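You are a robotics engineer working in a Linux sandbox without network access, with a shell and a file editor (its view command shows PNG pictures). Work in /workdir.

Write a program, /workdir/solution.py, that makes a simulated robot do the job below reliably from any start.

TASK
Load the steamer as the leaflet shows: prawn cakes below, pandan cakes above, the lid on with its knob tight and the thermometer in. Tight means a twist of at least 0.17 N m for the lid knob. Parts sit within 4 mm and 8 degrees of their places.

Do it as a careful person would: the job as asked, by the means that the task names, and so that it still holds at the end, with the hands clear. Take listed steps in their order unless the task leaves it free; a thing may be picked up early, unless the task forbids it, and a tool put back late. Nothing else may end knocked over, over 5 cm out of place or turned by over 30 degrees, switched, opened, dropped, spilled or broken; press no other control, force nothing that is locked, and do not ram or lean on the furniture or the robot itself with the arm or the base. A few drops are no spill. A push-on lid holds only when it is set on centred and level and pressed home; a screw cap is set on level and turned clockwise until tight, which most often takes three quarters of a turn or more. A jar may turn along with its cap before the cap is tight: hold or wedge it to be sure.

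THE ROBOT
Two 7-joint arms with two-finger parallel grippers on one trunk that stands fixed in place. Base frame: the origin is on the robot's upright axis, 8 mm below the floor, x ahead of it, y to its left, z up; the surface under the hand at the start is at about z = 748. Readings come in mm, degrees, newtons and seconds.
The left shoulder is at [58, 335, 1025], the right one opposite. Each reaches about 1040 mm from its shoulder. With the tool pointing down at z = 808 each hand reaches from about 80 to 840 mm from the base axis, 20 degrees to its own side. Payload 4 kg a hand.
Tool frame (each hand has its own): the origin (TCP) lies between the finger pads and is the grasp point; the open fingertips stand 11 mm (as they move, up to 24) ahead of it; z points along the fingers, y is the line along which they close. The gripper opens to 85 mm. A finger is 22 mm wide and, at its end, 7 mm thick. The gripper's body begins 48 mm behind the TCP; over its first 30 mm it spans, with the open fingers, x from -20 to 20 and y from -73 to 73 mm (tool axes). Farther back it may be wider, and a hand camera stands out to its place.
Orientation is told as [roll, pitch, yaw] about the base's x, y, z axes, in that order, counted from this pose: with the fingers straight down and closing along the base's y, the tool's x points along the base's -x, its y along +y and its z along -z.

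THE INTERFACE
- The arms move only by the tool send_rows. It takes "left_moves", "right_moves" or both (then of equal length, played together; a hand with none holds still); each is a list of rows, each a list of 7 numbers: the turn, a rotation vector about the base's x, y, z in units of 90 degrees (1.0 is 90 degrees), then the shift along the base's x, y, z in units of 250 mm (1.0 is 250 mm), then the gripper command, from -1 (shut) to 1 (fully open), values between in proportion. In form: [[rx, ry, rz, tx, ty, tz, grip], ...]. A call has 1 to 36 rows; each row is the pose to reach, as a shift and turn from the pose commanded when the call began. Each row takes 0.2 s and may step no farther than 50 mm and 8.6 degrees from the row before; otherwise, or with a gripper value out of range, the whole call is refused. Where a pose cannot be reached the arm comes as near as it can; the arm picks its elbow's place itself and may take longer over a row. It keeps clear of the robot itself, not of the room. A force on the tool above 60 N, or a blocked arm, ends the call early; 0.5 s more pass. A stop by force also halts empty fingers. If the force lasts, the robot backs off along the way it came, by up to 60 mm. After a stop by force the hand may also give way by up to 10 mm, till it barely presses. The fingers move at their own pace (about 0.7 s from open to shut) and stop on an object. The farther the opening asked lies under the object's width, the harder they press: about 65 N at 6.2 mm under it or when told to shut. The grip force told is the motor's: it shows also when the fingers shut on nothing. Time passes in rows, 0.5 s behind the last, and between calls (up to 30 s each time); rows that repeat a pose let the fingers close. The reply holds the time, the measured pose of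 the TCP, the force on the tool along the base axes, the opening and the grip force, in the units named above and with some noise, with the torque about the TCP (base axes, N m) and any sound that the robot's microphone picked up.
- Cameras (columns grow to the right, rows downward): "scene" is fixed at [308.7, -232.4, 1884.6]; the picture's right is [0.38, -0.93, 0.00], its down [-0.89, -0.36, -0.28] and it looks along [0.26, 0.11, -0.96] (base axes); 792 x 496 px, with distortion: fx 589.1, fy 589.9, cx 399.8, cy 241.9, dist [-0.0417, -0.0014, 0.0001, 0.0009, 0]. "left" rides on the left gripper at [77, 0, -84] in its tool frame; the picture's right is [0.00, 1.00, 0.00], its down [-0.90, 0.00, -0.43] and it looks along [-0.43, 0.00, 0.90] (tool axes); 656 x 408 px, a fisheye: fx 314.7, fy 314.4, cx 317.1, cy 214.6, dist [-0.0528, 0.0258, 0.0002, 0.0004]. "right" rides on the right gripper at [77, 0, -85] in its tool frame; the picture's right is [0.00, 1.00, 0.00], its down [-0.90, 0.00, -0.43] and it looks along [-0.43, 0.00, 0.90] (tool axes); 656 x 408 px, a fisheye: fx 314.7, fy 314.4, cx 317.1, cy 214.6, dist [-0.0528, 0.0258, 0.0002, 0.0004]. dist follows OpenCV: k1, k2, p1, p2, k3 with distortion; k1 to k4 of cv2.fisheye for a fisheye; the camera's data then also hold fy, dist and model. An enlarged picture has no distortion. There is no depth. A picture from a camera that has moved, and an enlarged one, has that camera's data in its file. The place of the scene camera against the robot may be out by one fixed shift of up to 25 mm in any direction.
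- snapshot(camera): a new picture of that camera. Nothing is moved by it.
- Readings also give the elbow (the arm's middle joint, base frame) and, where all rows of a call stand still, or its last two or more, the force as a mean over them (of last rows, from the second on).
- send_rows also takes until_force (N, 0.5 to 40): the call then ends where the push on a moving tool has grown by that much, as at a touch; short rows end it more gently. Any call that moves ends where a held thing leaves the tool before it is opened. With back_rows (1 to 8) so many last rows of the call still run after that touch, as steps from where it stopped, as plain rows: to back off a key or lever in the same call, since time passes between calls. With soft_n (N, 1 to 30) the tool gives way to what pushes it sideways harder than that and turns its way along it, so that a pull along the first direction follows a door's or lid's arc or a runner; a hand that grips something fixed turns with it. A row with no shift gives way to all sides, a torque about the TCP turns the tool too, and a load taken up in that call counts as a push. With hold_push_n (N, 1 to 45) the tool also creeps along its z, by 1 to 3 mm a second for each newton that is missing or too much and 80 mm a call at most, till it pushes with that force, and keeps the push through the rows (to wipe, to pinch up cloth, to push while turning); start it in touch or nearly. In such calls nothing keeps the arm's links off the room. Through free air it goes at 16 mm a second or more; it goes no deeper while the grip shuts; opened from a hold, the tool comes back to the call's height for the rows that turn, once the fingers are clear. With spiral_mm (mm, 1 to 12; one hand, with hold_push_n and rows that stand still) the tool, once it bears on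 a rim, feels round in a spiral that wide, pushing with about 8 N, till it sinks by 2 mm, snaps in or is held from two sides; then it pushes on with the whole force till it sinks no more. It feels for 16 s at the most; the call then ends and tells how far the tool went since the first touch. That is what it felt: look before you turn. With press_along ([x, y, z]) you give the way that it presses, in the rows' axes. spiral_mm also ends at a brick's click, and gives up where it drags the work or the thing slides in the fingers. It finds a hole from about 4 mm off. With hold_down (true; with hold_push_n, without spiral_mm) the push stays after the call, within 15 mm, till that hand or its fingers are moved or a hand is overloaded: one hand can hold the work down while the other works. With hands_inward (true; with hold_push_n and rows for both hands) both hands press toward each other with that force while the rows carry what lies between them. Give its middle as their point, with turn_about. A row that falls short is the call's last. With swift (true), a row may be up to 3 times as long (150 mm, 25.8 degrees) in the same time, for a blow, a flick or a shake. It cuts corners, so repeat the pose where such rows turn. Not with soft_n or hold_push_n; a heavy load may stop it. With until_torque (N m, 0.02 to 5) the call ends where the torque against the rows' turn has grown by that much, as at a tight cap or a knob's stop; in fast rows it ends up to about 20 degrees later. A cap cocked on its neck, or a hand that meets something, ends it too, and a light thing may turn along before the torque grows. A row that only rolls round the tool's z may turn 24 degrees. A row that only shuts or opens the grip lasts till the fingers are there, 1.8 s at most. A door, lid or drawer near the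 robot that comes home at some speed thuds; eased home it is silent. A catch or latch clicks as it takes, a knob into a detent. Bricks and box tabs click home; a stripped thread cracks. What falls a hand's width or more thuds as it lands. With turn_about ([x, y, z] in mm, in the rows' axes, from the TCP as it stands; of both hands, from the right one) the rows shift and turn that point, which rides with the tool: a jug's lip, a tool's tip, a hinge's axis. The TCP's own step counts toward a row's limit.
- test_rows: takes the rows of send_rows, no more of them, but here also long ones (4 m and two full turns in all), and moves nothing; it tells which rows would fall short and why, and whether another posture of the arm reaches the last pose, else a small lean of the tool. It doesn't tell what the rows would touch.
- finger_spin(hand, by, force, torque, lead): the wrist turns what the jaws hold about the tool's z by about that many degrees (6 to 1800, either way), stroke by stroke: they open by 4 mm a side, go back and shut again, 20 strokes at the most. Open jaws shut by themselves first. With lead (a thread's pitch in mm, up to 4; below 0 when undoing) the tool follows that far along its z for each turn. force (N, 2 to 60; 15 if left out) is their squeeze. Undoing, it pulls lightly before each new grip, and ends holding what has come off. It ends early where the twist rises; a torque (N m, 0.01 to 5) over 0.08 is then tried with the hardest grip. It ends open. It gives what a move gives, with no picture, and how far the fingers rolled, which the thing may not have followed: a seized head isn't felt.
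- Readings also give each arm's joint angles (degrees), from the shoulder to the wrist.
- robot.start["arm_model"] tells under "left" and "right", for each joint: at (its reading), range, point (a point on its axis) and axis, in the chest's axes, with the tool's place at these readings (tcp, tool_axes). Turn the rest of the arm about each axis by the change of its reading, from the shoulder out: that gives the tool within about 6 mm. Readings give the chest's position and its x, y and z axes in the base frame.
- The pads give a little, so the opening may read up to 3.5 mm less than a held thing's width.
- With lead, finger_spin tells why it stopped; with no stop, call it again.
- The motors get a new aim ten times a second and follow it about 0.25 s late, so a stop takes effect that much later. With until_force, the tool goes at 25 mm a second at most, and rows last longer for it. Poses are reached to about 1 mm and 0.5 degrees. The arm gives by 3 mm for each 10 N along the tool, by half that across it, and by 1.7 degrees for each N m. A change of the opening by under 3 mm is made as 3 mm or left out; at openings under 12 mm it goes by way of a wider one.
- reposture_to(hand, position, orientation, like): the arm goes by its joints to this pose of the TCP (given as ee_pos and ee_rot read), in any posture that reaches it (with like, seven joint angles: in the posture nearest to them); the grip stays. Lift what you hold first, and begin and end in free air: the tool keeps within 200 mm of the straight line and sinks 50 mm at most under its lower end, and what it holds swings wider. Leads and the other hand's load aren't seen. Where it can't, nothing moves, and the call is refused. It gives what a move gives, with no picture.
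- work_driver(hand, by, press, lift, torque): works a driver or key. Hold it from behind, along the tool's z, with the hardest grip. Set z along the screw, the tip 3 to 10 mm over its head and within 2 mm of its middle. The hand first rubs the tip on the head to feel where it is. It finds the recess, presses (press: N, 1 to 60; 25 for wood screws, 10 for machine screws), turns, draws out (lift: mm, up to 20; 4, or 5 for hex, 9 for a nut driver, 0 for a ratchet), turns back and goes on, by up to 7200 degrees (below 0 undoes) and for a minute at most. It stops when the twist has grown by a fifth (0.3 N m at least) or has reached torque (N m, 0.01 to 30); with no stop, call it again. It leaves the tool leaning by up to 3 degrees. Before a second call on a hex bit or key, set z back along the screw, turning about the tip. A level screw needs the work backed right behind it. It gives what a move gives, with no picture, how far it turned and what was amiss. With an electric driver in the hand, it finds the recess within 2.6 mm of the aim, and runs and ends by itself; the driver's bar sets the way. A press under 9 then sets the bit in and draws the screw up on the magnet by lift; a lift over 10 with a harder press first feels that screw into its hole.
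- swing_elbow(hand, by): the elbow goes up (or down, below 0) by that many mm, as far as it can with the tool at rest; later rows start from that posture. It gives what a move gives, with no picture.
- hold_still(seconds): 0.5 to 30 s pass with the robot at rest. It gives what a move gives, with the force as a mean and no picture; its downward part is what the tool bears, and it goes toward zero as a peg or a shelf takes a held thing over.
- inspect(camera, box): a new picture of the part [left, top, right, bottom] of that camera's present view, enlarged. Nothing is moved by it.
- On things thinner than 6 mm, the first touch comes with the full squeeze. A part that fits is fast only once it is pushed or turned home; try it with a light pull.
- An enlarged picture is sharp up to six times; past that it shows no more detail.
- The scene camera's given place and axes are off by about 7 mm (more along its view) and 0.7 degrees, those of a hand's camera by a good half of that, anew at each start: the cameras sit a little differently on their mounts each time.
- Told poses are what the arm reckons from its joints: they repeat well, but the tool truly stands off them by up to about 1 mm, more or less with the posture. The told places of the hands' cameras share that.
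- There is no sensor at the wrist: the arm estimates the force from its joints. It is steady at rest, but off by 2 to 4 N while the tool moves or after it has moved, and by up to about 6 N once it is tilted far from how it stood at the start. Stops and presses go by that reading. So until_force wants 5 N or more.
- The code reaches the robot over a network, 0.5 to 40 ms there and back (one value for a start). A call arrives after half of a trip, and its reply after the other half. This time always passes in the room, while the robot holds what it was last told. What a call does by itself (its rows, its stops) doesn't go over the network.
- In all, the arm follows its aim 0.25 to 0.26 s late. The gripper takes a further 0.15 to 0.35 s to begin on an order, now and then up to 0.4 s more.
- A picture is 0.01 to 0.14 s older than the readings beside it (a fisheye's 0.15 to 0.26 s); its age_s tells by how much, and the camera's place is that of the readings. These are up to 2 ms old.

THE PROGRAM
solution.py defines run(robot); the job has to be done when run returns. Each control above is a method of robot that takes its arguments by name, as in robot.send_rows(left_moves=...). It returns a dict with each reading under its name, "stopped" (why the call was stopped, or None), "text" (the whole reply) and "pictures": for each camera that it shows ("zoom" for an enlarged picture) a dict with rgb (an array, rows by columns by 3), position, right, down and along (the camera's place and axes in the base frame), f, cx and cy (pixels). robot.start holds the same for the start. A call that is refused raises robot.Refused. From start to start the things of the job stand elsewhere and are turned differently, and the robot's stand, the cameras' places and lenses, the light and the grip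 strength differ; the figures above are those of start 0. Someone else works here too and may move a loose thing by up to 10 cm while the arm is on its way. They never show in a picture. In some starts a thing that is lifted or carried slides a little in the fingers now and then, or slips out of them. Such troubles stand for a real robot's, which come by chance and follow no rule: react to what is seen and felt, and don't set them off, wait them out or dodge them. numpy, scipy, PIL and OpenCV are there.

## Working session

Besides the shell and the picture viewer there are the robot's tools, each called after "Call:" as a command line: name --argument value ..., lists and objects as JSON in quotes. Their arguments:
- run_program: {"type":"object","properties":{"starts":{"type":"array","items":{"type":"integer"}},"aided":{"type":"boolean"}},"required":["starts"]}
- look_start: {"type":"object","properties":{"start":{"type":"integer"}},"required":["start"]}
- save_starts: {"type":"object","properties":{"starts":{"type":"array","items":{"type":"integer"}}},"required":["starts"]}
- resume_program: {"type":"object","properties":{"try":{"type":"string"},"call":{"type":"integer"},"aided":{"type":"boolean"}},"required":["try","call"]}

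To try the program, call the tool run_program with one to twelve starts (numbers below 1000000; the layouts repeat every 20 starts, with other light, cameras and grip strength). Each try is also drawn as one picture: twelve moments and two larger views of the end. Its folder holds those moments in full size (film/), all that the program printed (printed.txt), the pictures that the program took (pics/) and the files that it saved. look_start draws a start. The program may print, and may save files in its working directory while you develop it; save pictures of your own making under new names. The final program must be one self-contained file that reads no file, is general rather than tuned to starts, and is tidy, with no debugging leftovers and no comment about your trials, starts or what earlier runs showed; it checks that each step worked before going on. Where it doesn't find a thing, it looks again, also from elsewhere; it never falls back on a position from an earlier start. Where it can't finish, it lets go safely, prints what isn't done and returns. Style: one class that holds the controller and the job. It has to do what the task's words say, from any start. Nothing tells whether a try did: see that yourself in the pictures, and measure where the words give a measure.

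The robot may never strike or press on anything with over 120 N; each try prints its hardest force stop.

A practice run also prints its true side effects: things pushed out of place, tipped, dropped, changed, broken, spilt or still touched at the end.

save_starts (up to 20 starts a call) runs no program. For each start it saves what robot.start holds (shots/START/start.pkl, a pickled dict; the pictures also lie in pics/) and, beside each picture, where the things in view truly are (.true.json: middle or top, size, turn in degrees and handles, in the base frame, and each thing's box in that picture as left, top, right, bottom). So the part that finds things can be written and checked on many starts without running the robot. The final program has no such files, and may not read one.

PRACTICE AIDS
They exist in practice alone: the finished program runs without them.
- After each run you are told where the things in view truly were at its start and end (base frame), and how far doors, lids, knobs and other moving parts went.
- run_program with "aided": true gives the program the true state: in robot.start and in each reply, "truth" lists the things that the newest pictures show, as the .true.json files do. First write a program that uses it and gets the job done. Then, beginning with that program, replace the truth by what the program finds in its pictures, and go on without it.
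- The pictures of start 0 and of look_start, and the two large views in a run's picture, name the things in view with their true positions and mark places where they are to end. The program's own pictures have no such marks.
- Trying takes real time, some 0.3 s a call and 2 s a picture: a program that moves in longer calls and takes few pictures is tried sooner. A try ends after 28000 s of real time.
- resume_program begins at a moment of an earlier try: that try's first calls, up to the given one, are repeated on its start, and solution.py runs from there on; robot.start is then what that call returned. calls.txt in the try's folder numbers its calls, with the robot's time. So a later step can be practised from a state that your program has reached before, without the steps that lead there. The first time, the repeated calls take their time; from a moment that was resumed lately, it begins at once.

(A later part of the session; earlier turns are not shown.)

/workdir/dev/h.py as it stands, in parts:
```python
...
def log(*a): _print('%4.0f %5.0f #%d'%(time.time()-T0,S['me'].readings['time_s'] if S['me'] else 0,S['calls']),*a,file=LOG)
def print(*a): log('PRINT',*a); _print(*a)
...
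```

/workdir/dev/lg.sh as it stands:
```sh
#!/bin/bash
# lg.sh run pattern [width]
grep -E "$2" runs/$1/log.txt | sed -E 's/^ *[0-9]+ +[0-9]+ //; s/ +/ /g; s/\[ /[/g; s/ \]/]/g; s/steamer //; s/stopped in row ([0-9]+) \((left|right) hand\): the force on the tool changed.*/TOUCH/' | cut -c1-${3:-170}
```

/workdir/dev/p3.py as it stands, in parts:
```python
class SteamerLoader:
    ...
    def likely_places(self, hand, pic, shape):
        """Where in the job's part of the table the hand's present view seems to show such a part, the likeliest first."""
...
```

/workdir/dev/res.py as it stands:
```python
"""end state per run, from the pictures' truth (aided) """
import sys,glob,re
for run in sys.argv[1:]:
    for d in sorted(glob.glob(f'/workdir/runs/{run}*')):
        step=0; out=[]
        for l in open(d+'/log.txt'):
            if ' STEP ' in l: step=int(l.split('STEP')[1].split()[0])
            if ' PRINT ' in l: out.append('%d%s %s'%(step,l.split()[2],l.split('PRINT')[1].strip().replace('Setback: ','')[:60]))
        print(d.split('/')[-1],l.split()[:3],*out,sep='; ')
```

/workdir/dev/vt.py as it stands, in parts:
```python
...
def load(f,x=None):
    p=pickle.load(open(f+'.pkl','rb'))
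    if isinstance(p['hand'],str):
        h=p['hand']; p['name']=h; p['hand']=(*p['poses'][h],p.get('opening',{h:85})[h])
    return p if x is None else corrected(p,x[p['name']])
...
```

Call:
run_program --starts '[320,321,322,323,325,326,327,329]' --aided true

```text
start 320: the program ran to its end; ended at 963 s after 371 calls; force stops 0; side effects: none; picture: runs/047_start320/film.png
truly, at the start (base frame, mm): steamer pot middle [639.0, -21.0, 786.0], turned -94.0 degrees; steamer tier middle [719.0, 184.0, 771.0], turned -94.0 degrees; prawn rice cake middle [496.0, 289.0, 761.0], turned -134.0 degrees; prawn rice cake middle [708.0, 337.0, 761.0], turned -176.0 degrees; prawn rice cake middle [522.0, 420.0, 761.0], turned -156.0 degrees; prawn rice cake middle [577.0, 265.0, 761.0], turned -107.0 degrees; prawn rice cake middle [611.0, 401.0, 761.0], turned 155.0 degrees; steamer tier middle [696.0, -263.0, 771.0], turned -105.0 degrees; pandan rice cake middle [461.0, 48.0, 761.0], turned 47.0 degrees; pandan rice cake middle [538.0, 166.0, 761.0], turned -63.0 degrees; pandan rice cake middle [459.0, 141.0, 761.0], turned 2.0 degrees; pandan rice cake middle [453.0, -232.0, 761.0], turned -107.0 degrees; pandan rice cake middle [535.0, -274.0, 761.0], turned 101.0 degrees; steamer lid middle [522.0, -504.0, 774.0], turned 101.0 degrees; thermometer middle [769.0, -535.0, 758.0], turned 55.0 degrees; lid knob middle [748.0, -431.0, 760.0], turned 15.0 degrees
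truly, at the end (base frame, mm): steamer pot middle [639.0, -21.0, 786.0], turned -94.0 degrees; steamer tier middle [641.0, -19.0, 839.0], turned -93.0 degrees; prawn rice cake middle [496.0, 289.0, 761.0], turned -134.0 degrees; prawn rice cake middle [683.0, -53.0, 836.0], turned 145.0 degrees; prawn rice cake middle [522.0, 420.0, 761.0], turned -156.0 degrees; prawn rice cake middle [642.0, -86.0, 842.0], turned 114.0 degrees; prawn rice cake middle [611.0, 401.0, 761.0], turned 155.0 degrees; steamer tier middle [696.0, -263.0, 771.0], turned -105.0 degrees; pandan rice cake middle [461.0, 48.0, 761.0], turned 47.0 degrees; pandan rice cake middle [538.0, 166.0, 761.0], turned -63.0 degrees; pandan rice cake middle [459.0, 141.0, 761.0], turned 2.0 degrees; pandan rice cake middle [453.0, -232.0, 761.0], turned -107.0 degrees; pandan rice cake middle [535.0, -274.0, 761.0], turned 101.0 degrees; steamer lid middle [522.0, -504.0, 774.0], turned 101.0 degrees; thermometer middle [769.0, -535.0, 758.0], turned 55.0 degrees; lid knob middle [748.0, -431.0, 760.0], turned 15.0 degrees
Setback: test drop of prawn cake 7
Setback: test drop of prawn cake 12
Setback: the fingers met something at the prawn cake 14
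Setback: the fingers met something at the prawn cake 16
Setback: the fingers met something at the prawn cake 18
Setback: the fingers met something at the prawn cake 20
Setback: the fingers met something at the prawn cake 22
Setback: the fingers met something at the prawn cake 24
Setback: the fingers met something at the prawn cake 26
Setback: the fingers met something at the prawn cake 28
Setback: the fingers met something at the prawn cake 30
Setback: the fingers met something at the prawn cake 32
Setback: the fingers met something at the prawn cake 34
Setback: the fingers met something at the prawn cake 36
Setback: the fingers met something at the prawn cake 38
Setback: the fingers met something at the prawn cake 40
Setback: the fingers met something at the prawn cake 42
Not done: the prawn cakes, the upper tier, the pandan cakes, the lid, the knob

start 321: the program ran to its end; ended at 2009 s after 826 calls; force stops 0; side effects: none; picture: runs/047_start321/film.png
truly, at the start (base frame, mm): steamer pot middle [549.0, -92.0, 773.0], turned -89.0 degrees; steamer tier middle [674.0, 254.0, 758.0], turned 50.0 degrees; prawn rice cake middle [484.0, 353.0, 748.0], turned -116.0 degrees; prawn rice cake middle [392.0, 282.0, 748.0], turned -96.0 degrees; prawn rice cake middle [490.0, 262.0, 748.0], turned 2.0 degrees; prawn rice cake middle [392.0, 137.0, 748.0], turned -18.0 degrees; prawn rice cake middle [437.0, 47.0, 748.0], turned -89.0 degrees; steamer tier middle [625.0, -300.0, 758.0], turned -90.0 degrees; pandan rice cake middle [606.0, 52.0, 748.0], turned 8.0 degrees; pandan rice cake middle [491.0, 129.0, 748.0], turned 152.0 degrees; pandan rice cake middle [399.0, 402.0, 748.0], turned -51.0 degrees; pandan rice cake middle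 [463.0, -315.0, 748.0], turned 131.0 degrees; pandan rice cake middle [375.0, -288.0, 748.0], turned 145.0 degrees; steamer lid middle [468.0, -559.0, 761.0], turned 179.0 degrees; thermometer middle [649.0, -649.0, 752.0], turned -171.0 degrees; lid knob middle [741.0, -448.0, 747.0], turned -52.0 degrees
truly, at the end (base frame, mm): steamer pot middle [584.0, -91.0, 773.0], turned -89.0 degrees; steamer tier middle [587.0, -91.0, 826.0], turned -17.0 degrees; prawn rice cake middle [572.0, -140.0, 823.0], turned -10.0 degrees; steamer tier middle [588.0, -92.0, 864.0], turned -88.0 degrees; pandan rice cake middle [630.0, -59.0, 861.0], turned -31.0 degrees; pandan rice cake middle [571.0, -40.0, 861.0], turned 93.0 degrees; pandan rice cake middle [573.0, -142.0, 861.0], turned 106.0 degrees; pandan rice cake middle [632.0, -121.0, 861.0], turned 96.0 degrees; pandan rice cake middle [536.0, -94.0, 861.0], turned 75.0 degrees; steamer lid middle [586.0, -92.0, 905.0], turned -83.0 degrees; thermometer middle [649.0, -649.0, 752.0], turned -171.0 degrees; lid knob middle [586.0, -92.0, 935.0], turned 13.0 degrees; thermometer rest middle [639.0, -514.0, 752.0], turned -90.0 degrees; slotted steel die middle [446.0, -766.0, 745.0], turned -90.0 degrees; brass die middle [441.0, -856.0, 745.0], turned -90.0 degrees; wooden cradle middle [571.0, -865.0, 743.0], turned -90.0 degrees
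Setback: test drop of prawn cake 7
Setback: test drop of prawn cake 4
Setback: test drop of pandan cake 2
Setback: the pandan cake 5 is not where it was
Setback: test drop of pandan cake 1
Setback: the fingers met something at the pandan cake 23
Setback: the fingers met something at the pandan cake 26
Setback: the fingers met something at the pandan cake 29
Setback: the fingers met something at the pandan cake 32
Setback: test drop of knob
The steamer is loaded.

start 322: the program ran to its end; ended at 1198 s after 572 calls; force stops 0; side effects: none; picture: runs/047_start322/film.png
truly, at the start (base frame, mm): steamer pot middle [514.0, -71.0, 770.0], turned -88.0 degrees; steamer tier middle [611.0, 151.0, 755.0], turned -92.0 degrees; prawn rice cake middle [368.0, 314.0, 745.0], turned -99.0 degrees; prawn rice cake middle [459.0, 124.0, 745.0], turned 18.0 degrees; prawn rice cake middle [356.0, 230.0, 745.0], turned -112.0 degrees; prawn rice cake middle [473.0, 367.0, 745.0], turned 57.0 degrees; prawn rice cake middle [569.0, 360.0, 745.0], turned 87.0 degrees; steamer tier middle [644.0, -328.0, 755.0], turned -88.0 degrees; pandan rice cake middle [369.0, 74.0, 745.0], turned 21.0 degrees; pandan rice cake middle [453.0, 222.0, 745.0], turned -45.0 degrees; pandan rice cake middle [347.0, 391.0, 745.0], turned -62.0 degrees; pandan rice cake middle [432.0, -267.0, 745.0], turned 175.0 degrees; pandan rice cake middle [343.0, -233.0, 745.0], turned -25.0 degrees; steamer lid middle [455.0, -437.0, 758.0], turned -88.0 degrees; thermometer middle [718.0, -460.0, 742.0], turned 100.0 degrees; lid knob middle [580.0, -576.0, 744.0], turned 25.0 degrees
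truly, at the end (base frame, mm): steamer pot middle [514.0, -71.0, 770.0], turned -88.0 degrees; steamer tier middle [515.0, -72.0, 823.0], turned -88.0 degrees; prawn rice cake middle [498.0, -23.0, 820.0], turned -28.0 degrees; prawn rice cake middle [462.0, -74.0, 820.0], turned 120.0 degrees; steamer tier middle [515.0, -70.0, 861.0], turned -88.0 degrees; pandan rice cake middle [501.0, -121.0, 858.0], turned -142.0 degrees; pandan rice cake middle [497.0, -20.0, 858.0], turned -102.0 degrees; pandan rice cake middle [461.0, -72.0, 858.0], turned 37.0 degrees; pandan rice cake middle [559.0, -99.0, 858.0], turned 130.0 degrees; pandan rice cake middle [557.0, -37.0, 858.0], turned 34.0 degrees; steamer lid middle [513.0, -70.0, 902.0], turned -86.0 degrees; thermometer middle [718.0, -460.0, 742.0], turned 100.0 degrees; lid knob middle [513.0, -70.0, 932.0], turned -63.0 degrees; thermometer rest middle [628.0, -508.0, 749.0], turned -88.0 degrees; slotted steel die middle [441.0, -764.0, 742.0], turned -88.0 degrees; brass die middle [439.0, -854.0, 742.0], turned -88.0 degrees
Setback: the lower tier is not where it was
Setback: test drop of prawn cake 4
Setback: test drop of pandan cake 1
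Setback: test drop of pandan cake 10
Setback: test drop of knob
The steamer is loaded.

start 323: the program ran to its end; ended at 1355 s after 530 calls; force stops 0; side effects: none; picture: runs/047_start323/film.png
truly, at the start (base frame, mm): steamer pot middle [469.0, -3.0, 775.0], turned -87.0 degrees; steamer tier middle [538.0, 226.0, 760.0], turned -90.0 degrees; prawn rice cake middle [514.0, 403.0, 750.0], turned 6.0 degrees; prawn rice cake middle [380.0, 198.0, 750.0], turned 169.0 degrees; prawn rice cake middle [376.0, 477.0, 750.0], turned -29.0 degrees; prawn rice cake middle [341.0, 374.0, 750.0], turned 132.0 degrees; prawn rice cake middle [589.0, 377.0, 750.0], turned 4.0 degrees; steamer tier middle [538.0, -240.0, 760.0], turned -92.0 degrees; pandan rice cake middle [432.0, 383.0, 750.0], turned 56.0 degrees; pandan rice cake middle [291.0, 151.0, 750.0], turned 0.0 degrees; pandan rice cake middle [357.0, 279.0, 750.0], turned -161.0 degrees; pandan rice cake middle [336.0, -176.0, 750.0], turned 165.0 degrees; pandan rice cake middle [389.0, -251.0, 750.0], turned 0.0 degrees; steamer lid middle [380.0, -391.0, 763.0], turned -92.0 degrees; thermometer middle [412.0, -579.0, 747.0], turned 105.0 degrees; lid knob middle [713.0, -335.0, 749.0], turned -74.0 degrees
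truly, at the end (base frame, mm): steamer pot middle [431.0, 27.0, 775.0], turned -91.0 degrees; steamer tier middle [430.0, 29.0, 828.0], turned -91.0 degrees; prawn rice cake middle [414.0, -22.0, 825.0], turned -115.0 degrees; prawn rice cake middle [473.0, 60.0, 825.0], turned 69.0 degrees; prawn rice cake middle [473.0, -3.0, 825.0], turned 128.0 degrees; steamer tier middle [429.0, 29.0, 866.0], turned -91.0 degrees; pandan rice cake middle [459.0, -34.0, 883.0], turned 156.0 degrees; pandan rice cake middle [414.0, 80.0, 863.0], turned -37.0 degrees; pandan rice cake middle [376.0, 30.0, 863.0], turned 172.0 degrees; pandan rice cake middle [472.0, 61.0, 863.0], turned 178.0 degrees; pandan rice cake middle [412.0, -19.0, 863.0], turned 13.0 degrees; steamer lid middle [380.0, -391.0, 763.0], turned -92.0 degrees; thermometer middle [412.0, -579.0, 747.0], turned 105.0 degrees; lid knob middle [713.0, -335.0, 749.0], turned -74.0 degrees; thermometer rest middle [541.0, -455.0, 754.0], turned -92.0 degrees; slotted steel die middle [336.0, -697.0, 747.0], turned -92.0 degrees
Setback: test drop of prawn cake 4
Setback: test drop of prawn cake 12
Setback: test drop of pandan cake 9
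Setback: test drop of pandan cake 8
Setback: the fingers met something at the pandan cake 22
Setback: the fingers met something at the pandan cake 27
Setback: the fingers met something at the pandan cake 32
Setback: the fingers met something at the pandan cake 37
Setback: the fingers met something at the pandan cake 42
Setback: the fingers met something at the pandan cake 47
Setback: the fingers met something at the pandan cake 52
Setback: the fingers met something at the pandan cake 57
Setback: the fingers met something at the pandan cake 62
Setback: the fingers met something at the pandan cake 67
Setback: the fingers met something at the pandan cake 72
Setback: the fingers met something at the pandan cake 77
Not done: the pandan cakes, the lid, the knob

start 325: the program ran to its end; ended at 1084 s after 537 calls; force stops 0; side effects: none; picture: runs/047_start325/film.png
truly, at the start (base frame, mm): steamer pot middle [575.0, 46.0, 775.0], turned -88.0 degrees; steamer tier middle [714.0, 267.0, 760.0], turned -86.0 degrees; prawn rice cake middle [411.0, 470.0, 750.0], turned -32.0 degrees; prawn rice cake middle [514.0, 413.0, 750.0], turned -75.0 degrees; prawn rice cake middle [616.0, 522.0, 750.0], turned 107.0 degrees; prawn rice cake middle [551.0, 326.0, 750.0], turned -121.0 degrees; prawn rice cake middle [588.0, 427.0, 750.0], turned -98.0 degrees; steamer tier middle [697.0, -199.0, 760.0], turned -83.0 degrees; pandan rice cake middle [543.0, 209.0, 750.0], turned 38.0 degrees; pandan rice cake middle [525.0, 511.0, 750.0], turned -62.0 degrees; pandan rice cake middle [448.0, 314.0, 750.0], turned 26.0 degrees; pandan rice cake middle [395.0, -107.0, 750.0], turned -111.0 degrees; pandan rice cake middle [517.0, -121.0, 750.0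], turned -130.0 degrees; steamer lid middle [520.0, -346.0, 763.0], turned -86.0 degrees; thermometer middle [471.0, -220.0, 753.0], turned -114.0 degrees; lid knob middle [894.0, -292.0, 748.0], turned 56.0 degrees
truly, at the end (base frame, mm): steamer pot middle [575.0, 46.0, 775.0], turned -88.0 degrees; steamer tier middle [574.0, 46.0, 828.0], turned -88.0 degrees; prawn rice cake middle [560.0, -6.0, 825.0], turned 24.0 degrees; prawn rice cake middle [557.0, 98.0, 825.0], turned -42.0 degrees; steamer tier middle [575.0, 47.0, 866.0], turned -88.0 degrees; pandan rice cake middle [619.0, 18.0, 863.0], turned 72.0 degrees; pandan rice cake middle [557.0, 96.0, 863.0], turned -83.0 degrees; pandan rice cake middle [618.0, 79.0, 863.0], turned 63.0 degrees; pandan rice cake middle [560.0, -5.0, 863.0], turned -49.0 degrees; pandan rice cake middle [522.0, 44.0, 863.0], turned -79.0 degrees; steamer lid middle [574.0, 46.0, 907.0], turned -86.0 degrees; thermometer middle [471.0, -220.0, 753.0], turned -114.0 degrees; lid knob middle [574.0, 46.0, 936.0], turned 3.0 degrees; thermometer rest middle [690.0, -391.0, 754.0], turned -88.0 degrees; slotted steel die middle [503.0, -647.0, 747.0], turned -88.0 degrees; brass die middle [501.0, -737.0, 747.0], turned -88.0 degrees
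Setback: test drop of prawn cake 3
Setback: test drop of prawn cake 8
Setback: test drop of pandan cake 6
Setback: test drop of pandan cake 20
Setback: test drop of knob
Setback: the knob slipped out of the right hand
The steamer is loaded.

start 326: the program ran to its end; ended at 1160 s after 562 calls; force stops 0; side effects: none; picture: runs/047_start326/film.png
truly, at the start (base frame, mm): steamer pot middle [515.0, 9.0, 783.0], turned -90.0 degrees; steamer tier middle [621.0, 226.0, 768.0], turned -88.0 degrees; prawn rice cake middle [374.0, 446.0, 758.0], turned -43.0 degrees; prawn rice cake middle [383.0, 305.0, 758.0], turned 136.0 degrees; prawn rice cake middle [464.0, 408.0, 758.0], turned -153.0 degrees; prawn rice cake middle [479.0, 329.0, 758.0], turned -1.0 degrees; prawn rice cake middle [586.0, 381.0, 758.0], turned 133.0 degrees; steamer tier middle [561.0, -233.0, 768.0], turned -90.0 degrees; pandan rice cake middle [570.0, 466.0, 758.0], turned 149.0 degrees; pandan rice cake middle [359.0, 170.0, 758.0], turned -104.0 degrees; pandan rice cake middle [467.0, 198.0, 758.0], turned -17.0 degrees; pandan rice cake middle [692.0, 55.0, 758.0], turned 103.0 degrees; pandan rice cake middle [391.0, -259.0, 758.0], turned 69.0 degrees; steamer lid middle [436.0, -511.0, 771.0], turned -167.0 degrees; thermometer middle [687.0, -425.0, 756.0], turned 9.0 degrees; lid knob middle [392.0, -187.0, 757.0], turned 75.0 degrees
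truly, at the end (base frame, mm): steamer pot middle [515.0, 9.0, 783.0], turned -90.0 degrees; steamer tier middle [516.0, 8.0, 836.0], turned -90.0 degrees; prawn rice cake middle [464.0, 8.0, 833.0], turned 112.0 degrees; steamer tier middle [518.0, 8.0, 874.0], turned -91.0 degrees; pandan rice cake middle [502.0, -42.0, 871.0], turned 101.0 degrees; pandan rice cake middle [561.0, -23.0, 871.0], turned -116.0 degrees; pandan rice cake middle [502.0, 60.0, 871.0], turned -65.0 degrees; pandan rice cake middle [466.0, 10.0, 871.0], turned 114.0 degrees; pandan rice cake middle [561.0, 40.0, 871.0], turned -4.0 degrees; steamer lid middle [517.0, 8.0, 915.0], turned -84.0 degrees; thermometer middle [687.0, -425.0, 756.0], turned 9.0 degrees; lid knob middle [517.0, 8.0, 945.0], turned 17.0 degrees; thermometer rest middle [612.0, -431.0, 762.0], turned -90.0 degrees; slotted steel die middle [416.0, -680.0, 755.0], turned -90.0 degrees; wooden cradle middle [540.0, -781.0, 753.0], turned -90.0 degrees
Setback: test drop of prawn cake 3
Setback: test drop of prawn cake 5
Setback: the prawn cake 14 does not sit in its hole
Setback: the prawn cake 17 does not sit in its hole
Setback: the prawn cake 23 is not where it was
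Setback: test drop of pandan cake 2
Setback: test drop of pandan cake 8
Setback: test drop of knob
The steamer is loaded.

start 327: the program ran to its end; ended at 1056 s after 381 calls; force stops 0; side effects: none; picture: runs/047_start327/film.png
truly, at the start (base frame, mm): steamer pot middle [551.0, -3.0, 782.0], turned -94.0 degrees; steamer tier middle [703.0, 250.0, 767.0], turned -104.0 degrees; prawn rice cake middle [451.0, 358.0, 757.0], turned -83.0 degrees; prawn rice cake middle [464.0, 465.0, 757.0], turned 136.0 degrees; prawn rice cake middle [548.0, 364.0, 757.0], turned -103.0 degrees; prawn rice cake middle [560.0, 436.0, 757.0], turned -107.0 degrees; prawn rice cake middle [768.0, 409.0, 757.0], turned 23.0 degrees; steamer tier middle [666.0, -235.0, 767.0], turned -96.0 degrees; pandan rice cake middle [440.0, 251.0, 757.0], turned -170.0 degrees; pandan rice cake middle [486.0, 147.0, 757.0], turned 63.0 degrees; pandan rice cake middle [519.0, 274.0, 757.0], turned 101.0 degrees; pandan rice cake middle [471.0, -148.0, 757.0], turned -152.0 degrees; pandan rice cake middle [495.0, -251.0, 757.0], turned -178.0 degrees; steamer lid middle [473.0, -402.0, 770.0], turned -97.0 degrees; thermometer middle [681.0, -418.0, 765.0], turned 142.0 degrees; lid knob middle [808.0, -356.0, 756.0], turned 64.0 degrees
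truly, at the end (base frame, mm): steamer pot middle [551.0, -4.0, 782.0], turned -94.0 degrees; steamer tier middle [552.0, -5.0, 835.0], turned -165.0 degrees; prawn rice cake middle [595.0, -37.0, 832.0], turned -123.0 degrees; prawn rice cake middle [464.0, 465.0, 757.0], turned 136.0 degrees; prawn rice cake middle [499.0, 0.0, 832.0], turned -149.0 degrees; prawn rice cake middle [529.0, -50.0, 838.0], turned -36.0 degrees; prawn rice cake middle [768.0, 409.0, 757.0], turned 23.0 degrees; steamer tier middle [666.0, -235.0, 767.0], turned -96.0 degrees; pandan rice cake middle [440.0, 251.0, 757.0], turned -170.0 degrees; pandan rice cake middle [486.0, 147.0, 757.0], turned 63.0 degrees; pandan rice cake middle [519.0, 274.0, 757.0], turned 101.0 degrees; pandan rice cake middle [471.0, -148.0, 757.0], turned -152.0 degrees; pandan rice cake middle [495.0, -251.0, 757.0], turned -178.0 degrees; steamer lid middle [473.0, -402.0, 770.0], turned -97.0 degrees; thermometer middle [681.0, -418.0, 765.0], turned 142.0 degrees; lid knob middle [808.0, -356.0, 756.0], turned 64.0 degrees
Setback: test drop of prawn cake 8
Setback: the fingers met something at the prawn cake 13
Setback: the fingers met something at the prawn cake 16
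Setback: the fingers met something at the prawn cake 19
Setback: the fingers met something at the prawn cake 22
Setback: the fingers met something at the prawn cake 25
Setback: the fingers met something at the prawn cake 28
Setback: the fingers met something at the prawn cake 31
Setback: the fingers met something at the prawn cake 34
Setback: the fingers met something at the prawn cake 37
Setback: the fingers met something at the prawn cake 40
Setback: the fingers met something at the prawn cake 43
Setback: the fingers met something at the prawn cake 46
Setback: the fingers met something at the prawn cake 49
Setback: the fingers met something at the prawn cake 52
Setback: the fingers met something at the prawn cake 55
Not done: the prawn cakes, the upper tier, the pandan cakes, the lid, the knob

start 329: the program ran to its end; ended at 1299 s after 606 calls; force stops 0; side effects: none; picture: runs/047_start329/film.png
truly, at the start (base frame, mm): steamer pot middle [606.0, -67.0, 777.0], turned -85.0 degrees; steamer tier middle [644.0, 190.0, 762.0], turned -85.0 degrees; prawn rice cake middle [456.0, 391.0, 752.0], turned -133.0 degrees; prawn rice cake middle [433.0, 246.0, 752.0], turned -37.0 degrees; prawn rice cake middle [384.0, 350.0, 752.0], turned -178.0 degrees; prawn rice cake middle [628.0, 433.0, 752.0], turned 94.0 degrees; prawn rice cake middle [536.0, 321.0, 752.0], turned 90.0 degrees; steamer tier middle [692.0, -309.0, 762.0], turned -86.0 degrees; pandan rice cake middle [447.0, 170.0, 752.0], turned -75.0 degrees; pandan rice cake middle [442.0, 93.0, 752.0], turned 105.0 degrees; pandan rice cake middle [645.0, 353.0, 752.0], turned 107.0 degrees; pandan rice cake middle [451.0, -305.0, 752.0], turned 89.0 degrees; pandan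 rice cake middle [547.0, -276.0, 752.0], turned -176.0 degrees; steamer lid middle [520.0, -466.0, 765.0], turned -84.0 degrees; thermometer middle [855.0, -411.0, 749.0], turned 14.0 degrees; lid knob middle [779.0, -549.0, 751.0], turned 17.0 degrees
truly, at the end (base frame, mm): steamer pot middle [606.0, -67.0, 777.0], turned -85.0 degrees; steamer tier middle [605.0, -68.0, 830.0], turned -86.0 degrees; prawn rice cake middle [553.0, -72.0, 827.0], turned -174.0 degrees; prawn rice cake middle [651.0, -96.0, 827.0], turned 39.0 degrees; steamer tier middle [605.0, -68.0, 868.0], turned -85.0 degrees; pandan rice cake middle [584.0, -20.0, 865.0], turned -119.0 degrees; pandan rice cake middle [650.0, -95.0, 865.0], turned -32.0 degrees; pandan rice cake middle [552.0, -73.0, 865.0], turned 111.0 degrees; pandan rice cake middle [594.0, -121.0, 865.0], turned 176.0 degrees; pandan rice cake middle [645.0, -32.0, 865.0], turned -147.0 degrees; steamer lid middle [605.0, -66.0, 909.0], turned -85.0 degrees; thermometer middle [855.0, -411.0, 749.0], turned 14.0 degrees; lid knob middle [605.0, -66.0, 939.0], turned -67.0 degrees; thermometer rest middle [704.0, -485.0, 756.0], turned -86.0 degrees; slotted steel die middle [527.0, -749.0, 749.0], turned -86.0 degrees; brass die middle [529.0, -839.0, 749.0], turned -86.0 degrees
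Setback: test drop of prawn cake 8
Setback: test drop of prawn cake 9
Setback: stopped in row 17 (left hand): the arm was blocked (upper arm on something outside); the commanded pose is now the measured one
Setback: test drop of pandan cake 3
Setback: test drop of pandan cake 31
Setback: test drop of knob
The steamer is loaded.
```

```bash
cd /workdir; python3 dev/res.py 047 | sed 's/the fingers met something at the/MET/g; s/test drop of/DROP/g; s/ cake [0-9]*//g' | cut -c1-330; cat > dev/rg.sh <<'E'
#!/bin/bash
# rg.sh run from to [pattern] [width]
awk -v a=$2 -v b=$3 '{n=substr($3,2)+0} n>=a && n<=b' /workdir/runs/$1/log.txt | grep -v -E "seated.*score 0\.[0-3]|listcomp.*score 0\.[0-5]|note_cakes|likely_places.*score 0\.[0-4]" | grep -E "${4:-.}" | sed -E 's/^ *[0-9]+ +[0-9]+ //; s/ +/ /g; s/\[ /[/g; s/ \]/]/g; s/steamer //; s/stopped in row ([0-9]+) \((left|right) hand\): the force on the tool changed.*/TOUCH/; s/\. / /g; s/\.\]/]/g' | cut -c1-${5:-170}
E
chmod +x dev/rg.sh; dev/lg.sh 047_start329 "blocked" 260
```

```text
047_start320; ['1728', '963', '#371']; 4#87 DROP prawn; 4#118 DROP prawn; 4#135 MET prawn; 4#151 MET prawn; 4#168 MET prawn; 4#184 MET prawn; 4#201 MET prawn; 4#217 MET prawn; 4#234 MET prawn; 4#250 MET prawn; 4#267 MET prawn; 4#283 MET prawn; 4#300 MET prawn; 4#316 MET prawn; 4#333 MET prawn; 4#349 MET prawn; 4#366 MET prawn; 5
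047_start321; ['3034', '2009', '#826']; 4#90 DROP prawn; 4#110 DROP prawn; 6#209 DROP pandan; 6#236 the pandan is not where it was; 6#281 DROP pandan; 6#342 MET pandan; 6#414 MET pandan; 6#478 MET pandan; 6#554 MET pandan; 8#756 DROP knob; 9#826 The steamer is loaded.
047_start322; ['1881', '1198', '#572']; 3#52 the lower tier is not where it was; 4#102 DROP prawn; 6#276 DROP pandan; 6#351 DROP pandan; 8#471 DROP knob; 9#572 The steamer is loaded.
047_start323; ['2114', '1355', '#530']; 4#81 DROP prawn; 4#127 DROP prawn; 6#291 DROP pandan; 6#341 DROP pandan; 6#356 MET pandan; 6#370 MET pandan; 6#387 MET pandan; 6#402 MET pandan; 6#420 MET pandan; 6#434 MET pandan; 6#450 MET pandan; 6#466 MET pandan; 6#481 MET pandan; 6#495 MET pandan; 6#510 MET pandan; 6#524 MET pandan; 7
047_start325; ['1594', '1084', '#537']; 4#76 DROP prawn; 4#181 DROP prawn; 6#263 DROP pandan; 6#281 DROP pandan; 8#438 DROP knob; 8#463 the knob slipped out of the right hand; 9#537 The steamer is loaded.
047_start326; ['1854', '1160', '#562']; 4#76 DROP prawn; 4#137 DROP prawn; 4#162 the prawn does not sit in its hole; 4#186 the prawn does not sit in its hole; 4#224 the prawn is not where it was; 6#314 DROP pandan; 6#363 DROP pandan; 8#477 DROP knob; 9#562 The steamer is loaded.
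047_start327; ['1793', '1056', '#381']; 4#101 DROP prawn; 4#119 MET prawn; 4#137 MET prawn; 4#155 MET prawn; 4#174 MET prawn; 4#193 MET prawn; 4#212 MET prawn; 4#230 MET prawn; 4#248 MET prawn; 4#266 MET prawn; 4#285 MET prawn; 4#303 MET prawn; 4#322 MET prawn; 4#340 MET prawn; 4#358 MET prawn; 4#376 MET prawn; 5#381 Not done: t
047_start329; ['2002', '1299', '#606']; 4#87 DROP prawn; 4#147 DROP prawn; 4#174 stopped in row 17 (left hand): the arm was blocked (upper ar; 6#344 DROP pandan; 6#365 DROP pandan; 8#508 DROP knob; 9#606 The steamer is loaded.
#174 l travel<set_down [586.9 165.8 834.6] h-123 l51 e [-1.1 0.2 33.6] 9.6 F [2.1 -1.6 -0.5] M-0.32 o 46.9 17.3 j [-22 74 -48 58 -1 81 117] stopped in row 17 (left hand): the arm was blocked (upper arm on something outside); the commanded pose is now ['the lef
#174 PRINT Setback: stopped in row 17 (left hand): the arm was blocked (upper arm on something outside); the commanded pose is now the measured one
#174 TRACE ['persist', 'fill', 'set_upright', 'set_down', 'travel', 'play', 'play'] stopped in row 17 (left hand): the arm was blocked (upper arm on something outside); the commanded pose is now the measured one
#176 TRACE ['persist', 'fill', 'set_upright', 'set_down', 'travel', 'play', 'play'] stopped in row 17 (left hand): the arm was blocked (upper arm on something outside); the commanded pose is now the measured one
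```

```bash
cd /workdir && dev/rg.sh 047_start329 166 186 " (l|r) " 200 | cut -c1-150; grep "#174 l" runs/047_start329/log.txt | cut -c250-; python3 - <<'E'
import pickle,json
s=pickle.load(open('/workdir/shots/9/start.pkl','rb'))
print(json.dumps(s['arm_model']['left'])[:1500])
E
```

```text
#168 l travel<grasp [548.2 133.8 804.4] h-150 l36 e [0.4 0.4 0.2] 0.1 F [1.9 1.7 4.3] M0.10 o 62.6 0.0 j [46 43 8 109 64 32 52] 
#170 l move<grasp [557.8 138.8 790.2] h-150 l36 e [0.7 0.1 0.5] 0.1 F [-1.1 1.9 2.3] M-0.04 o 62.6 0.1 j [46 45 9 108 66 30 50] 
#171 l move<grasp [572.7 147.4 765.3] h-150 l36 e [0.2 -0 -0.2] 0.1 F [0.4 -0.1 2.7] M0.19 o 62.6 0.0 j [45 49 12 107 69 26 47] 
#172 l move<set_opening [572.6 147.3 765.5] h-150 l36 e [0.1 -0.1 0] 0.2 F [0.2 0.2 2.5] M0.17 o 46.9 17.3 j [45 49 12 107 69 26 47] 
#173 l move<grasp [572.2 147.1 790] h-150 l36 e [-0.3 -0.3 0.5] 0.1 F [-1.5 1.9 -0.2] M-0.23 o 46.9 17.3 j [44 46 9 107 66 29 52] 
#174 l travel<set_down [586.9 165.8 834.6] h-123 l51 e [-1.1 0.2 33.6] 9.6 F [2.1 -1.6 -0.5] M-0.32 o 46.9 17.3 j [-22 74 -48 58 -1 81 117] stopped in
#175 r move<set_opening [519.5 -475.6 1009.9] h-0 l0 e [-0.5 -0.1 -0.3] 0.2 F [0.4 -1.2 1.1] M-0.12 o 85.3 0.0 j [-9 25 14 81 -7 74 23] ['the left upp
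#176 r move<let_go [519.6 -476.1 1040.1] h-0 l0 e [-0.4 -0.6 -0.1] 0.3 F [0.8 -2.6 1.4] M-0.21 o 85.3 0.0 j [-9 24 15 77 -6 80 23] ['the left upper ar
#178 l travel<set_down [574.6 159.3 794.5] h126 l36 e [-0.2 1.2 -1] 0.4 F [0.4 0.7 1.2] M0.00 o 46.9 17.2 j [-5 44 -12 114 -90 20 -42] 
#179 l travel<set_down [574.9 158 795.2] h126 l36 e [0.1 -0.1 -0.3] 0.4 F [1 1.3 1] M-0.16 o 46.9 17.1 j [-5 44 -12 114 -91 20 -41] 
#180 l move<set_down [575.3 157.4 773.2] h126 l36 e [0.5 -0.7 -0.3] 0.4 F [1.2 0.4 1.5] M0.05 o 46.9 17.6 j [-5 47 -11 114 -99 20 -32] 
#181 l move<set_down [575.8 157.6 765.4] h126 l36 e [1 -0.5 1.9] 0.4 F [1.2 0.6 3.5] M-0.03 o 46.9 17.2 j [-4 48 -11 114 -101 21 -30] TOUCH
#182 l move<set_opening [575.6 157.6 765.4] h126 l36 e [-0.2 0 0] 0.4 F [0.4 0.1 2.3] M-0.01 o 54.1 0.2 j [-5 48 -11 114 -100 21 -30] 
#183 l move<release [575.2 157.6 801] h126 l36 e [-0.6 0 -0.4] 0.4 F [0.4 2.1 0.6] M-0.26 o 54.1 0.0 j [-5 43 -12 114 -88 20 -44] 
#184 r travel<park [519.7 -475.5 979.7] h-0 l0 e [-0.3 -0 -0.5] 0.2 F [1 -0.9 1.3] M-0.16 o 85.3 0.0 j [-9 27 14 85 -7 70 24] 
#185 l unwind<make_ready [519.6 220.1 1109.6] h0 l0 e [-0.4 0.1 -0.4] 0.2 F [1.5 -0.8 1.9] M0.09 o 54.1 0.0 j [14 22 1 67 0 91 -13] 
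manded pose is now ['the left upper arm leant on something, up to 30 N']
{"at": [1.32, 32.04, -36.01, 74.65, 18.53, 79.13, 143.36], "range": [[-175.0, 175.0], [-126.0, 126.0], [-175.0, 175.0], [2.0, 145.0], [-175.0, 175.0], [-117.0, 117.0], [-175.0, 175.0]], "point": [[60.0, 330.0, -128.4], [60.1, 335.4, 0.0], [171.8, 339.2, 178.3], [280.1, 331.5, 358.7], [441.1, 204.4, 321.2], [524.5, 142.3, 301.1], [524.3, 142.2, 133.7]], "axis": [[0.0, 0.0, -1.0], [0.0231, 0.9997, 0.0], [0.5303, -0.0123, 0.8477], [0.517, 0.7972, -0.3119], [0.7884, -0.5854, -0.1893], [0.5962, 0.8029, 0.0001], [-0.0005, 0.0005, -1.0]], "slides": [false, false, false, false, false, false, false], "tcp": [524.3, 142.3, -8.4], "tool_axes": [[-1.0, -0.0007, 0.0005], [-0.0007, 1.0, 0.0005], [-0.0005, 0.0005, -1.0]]}
```

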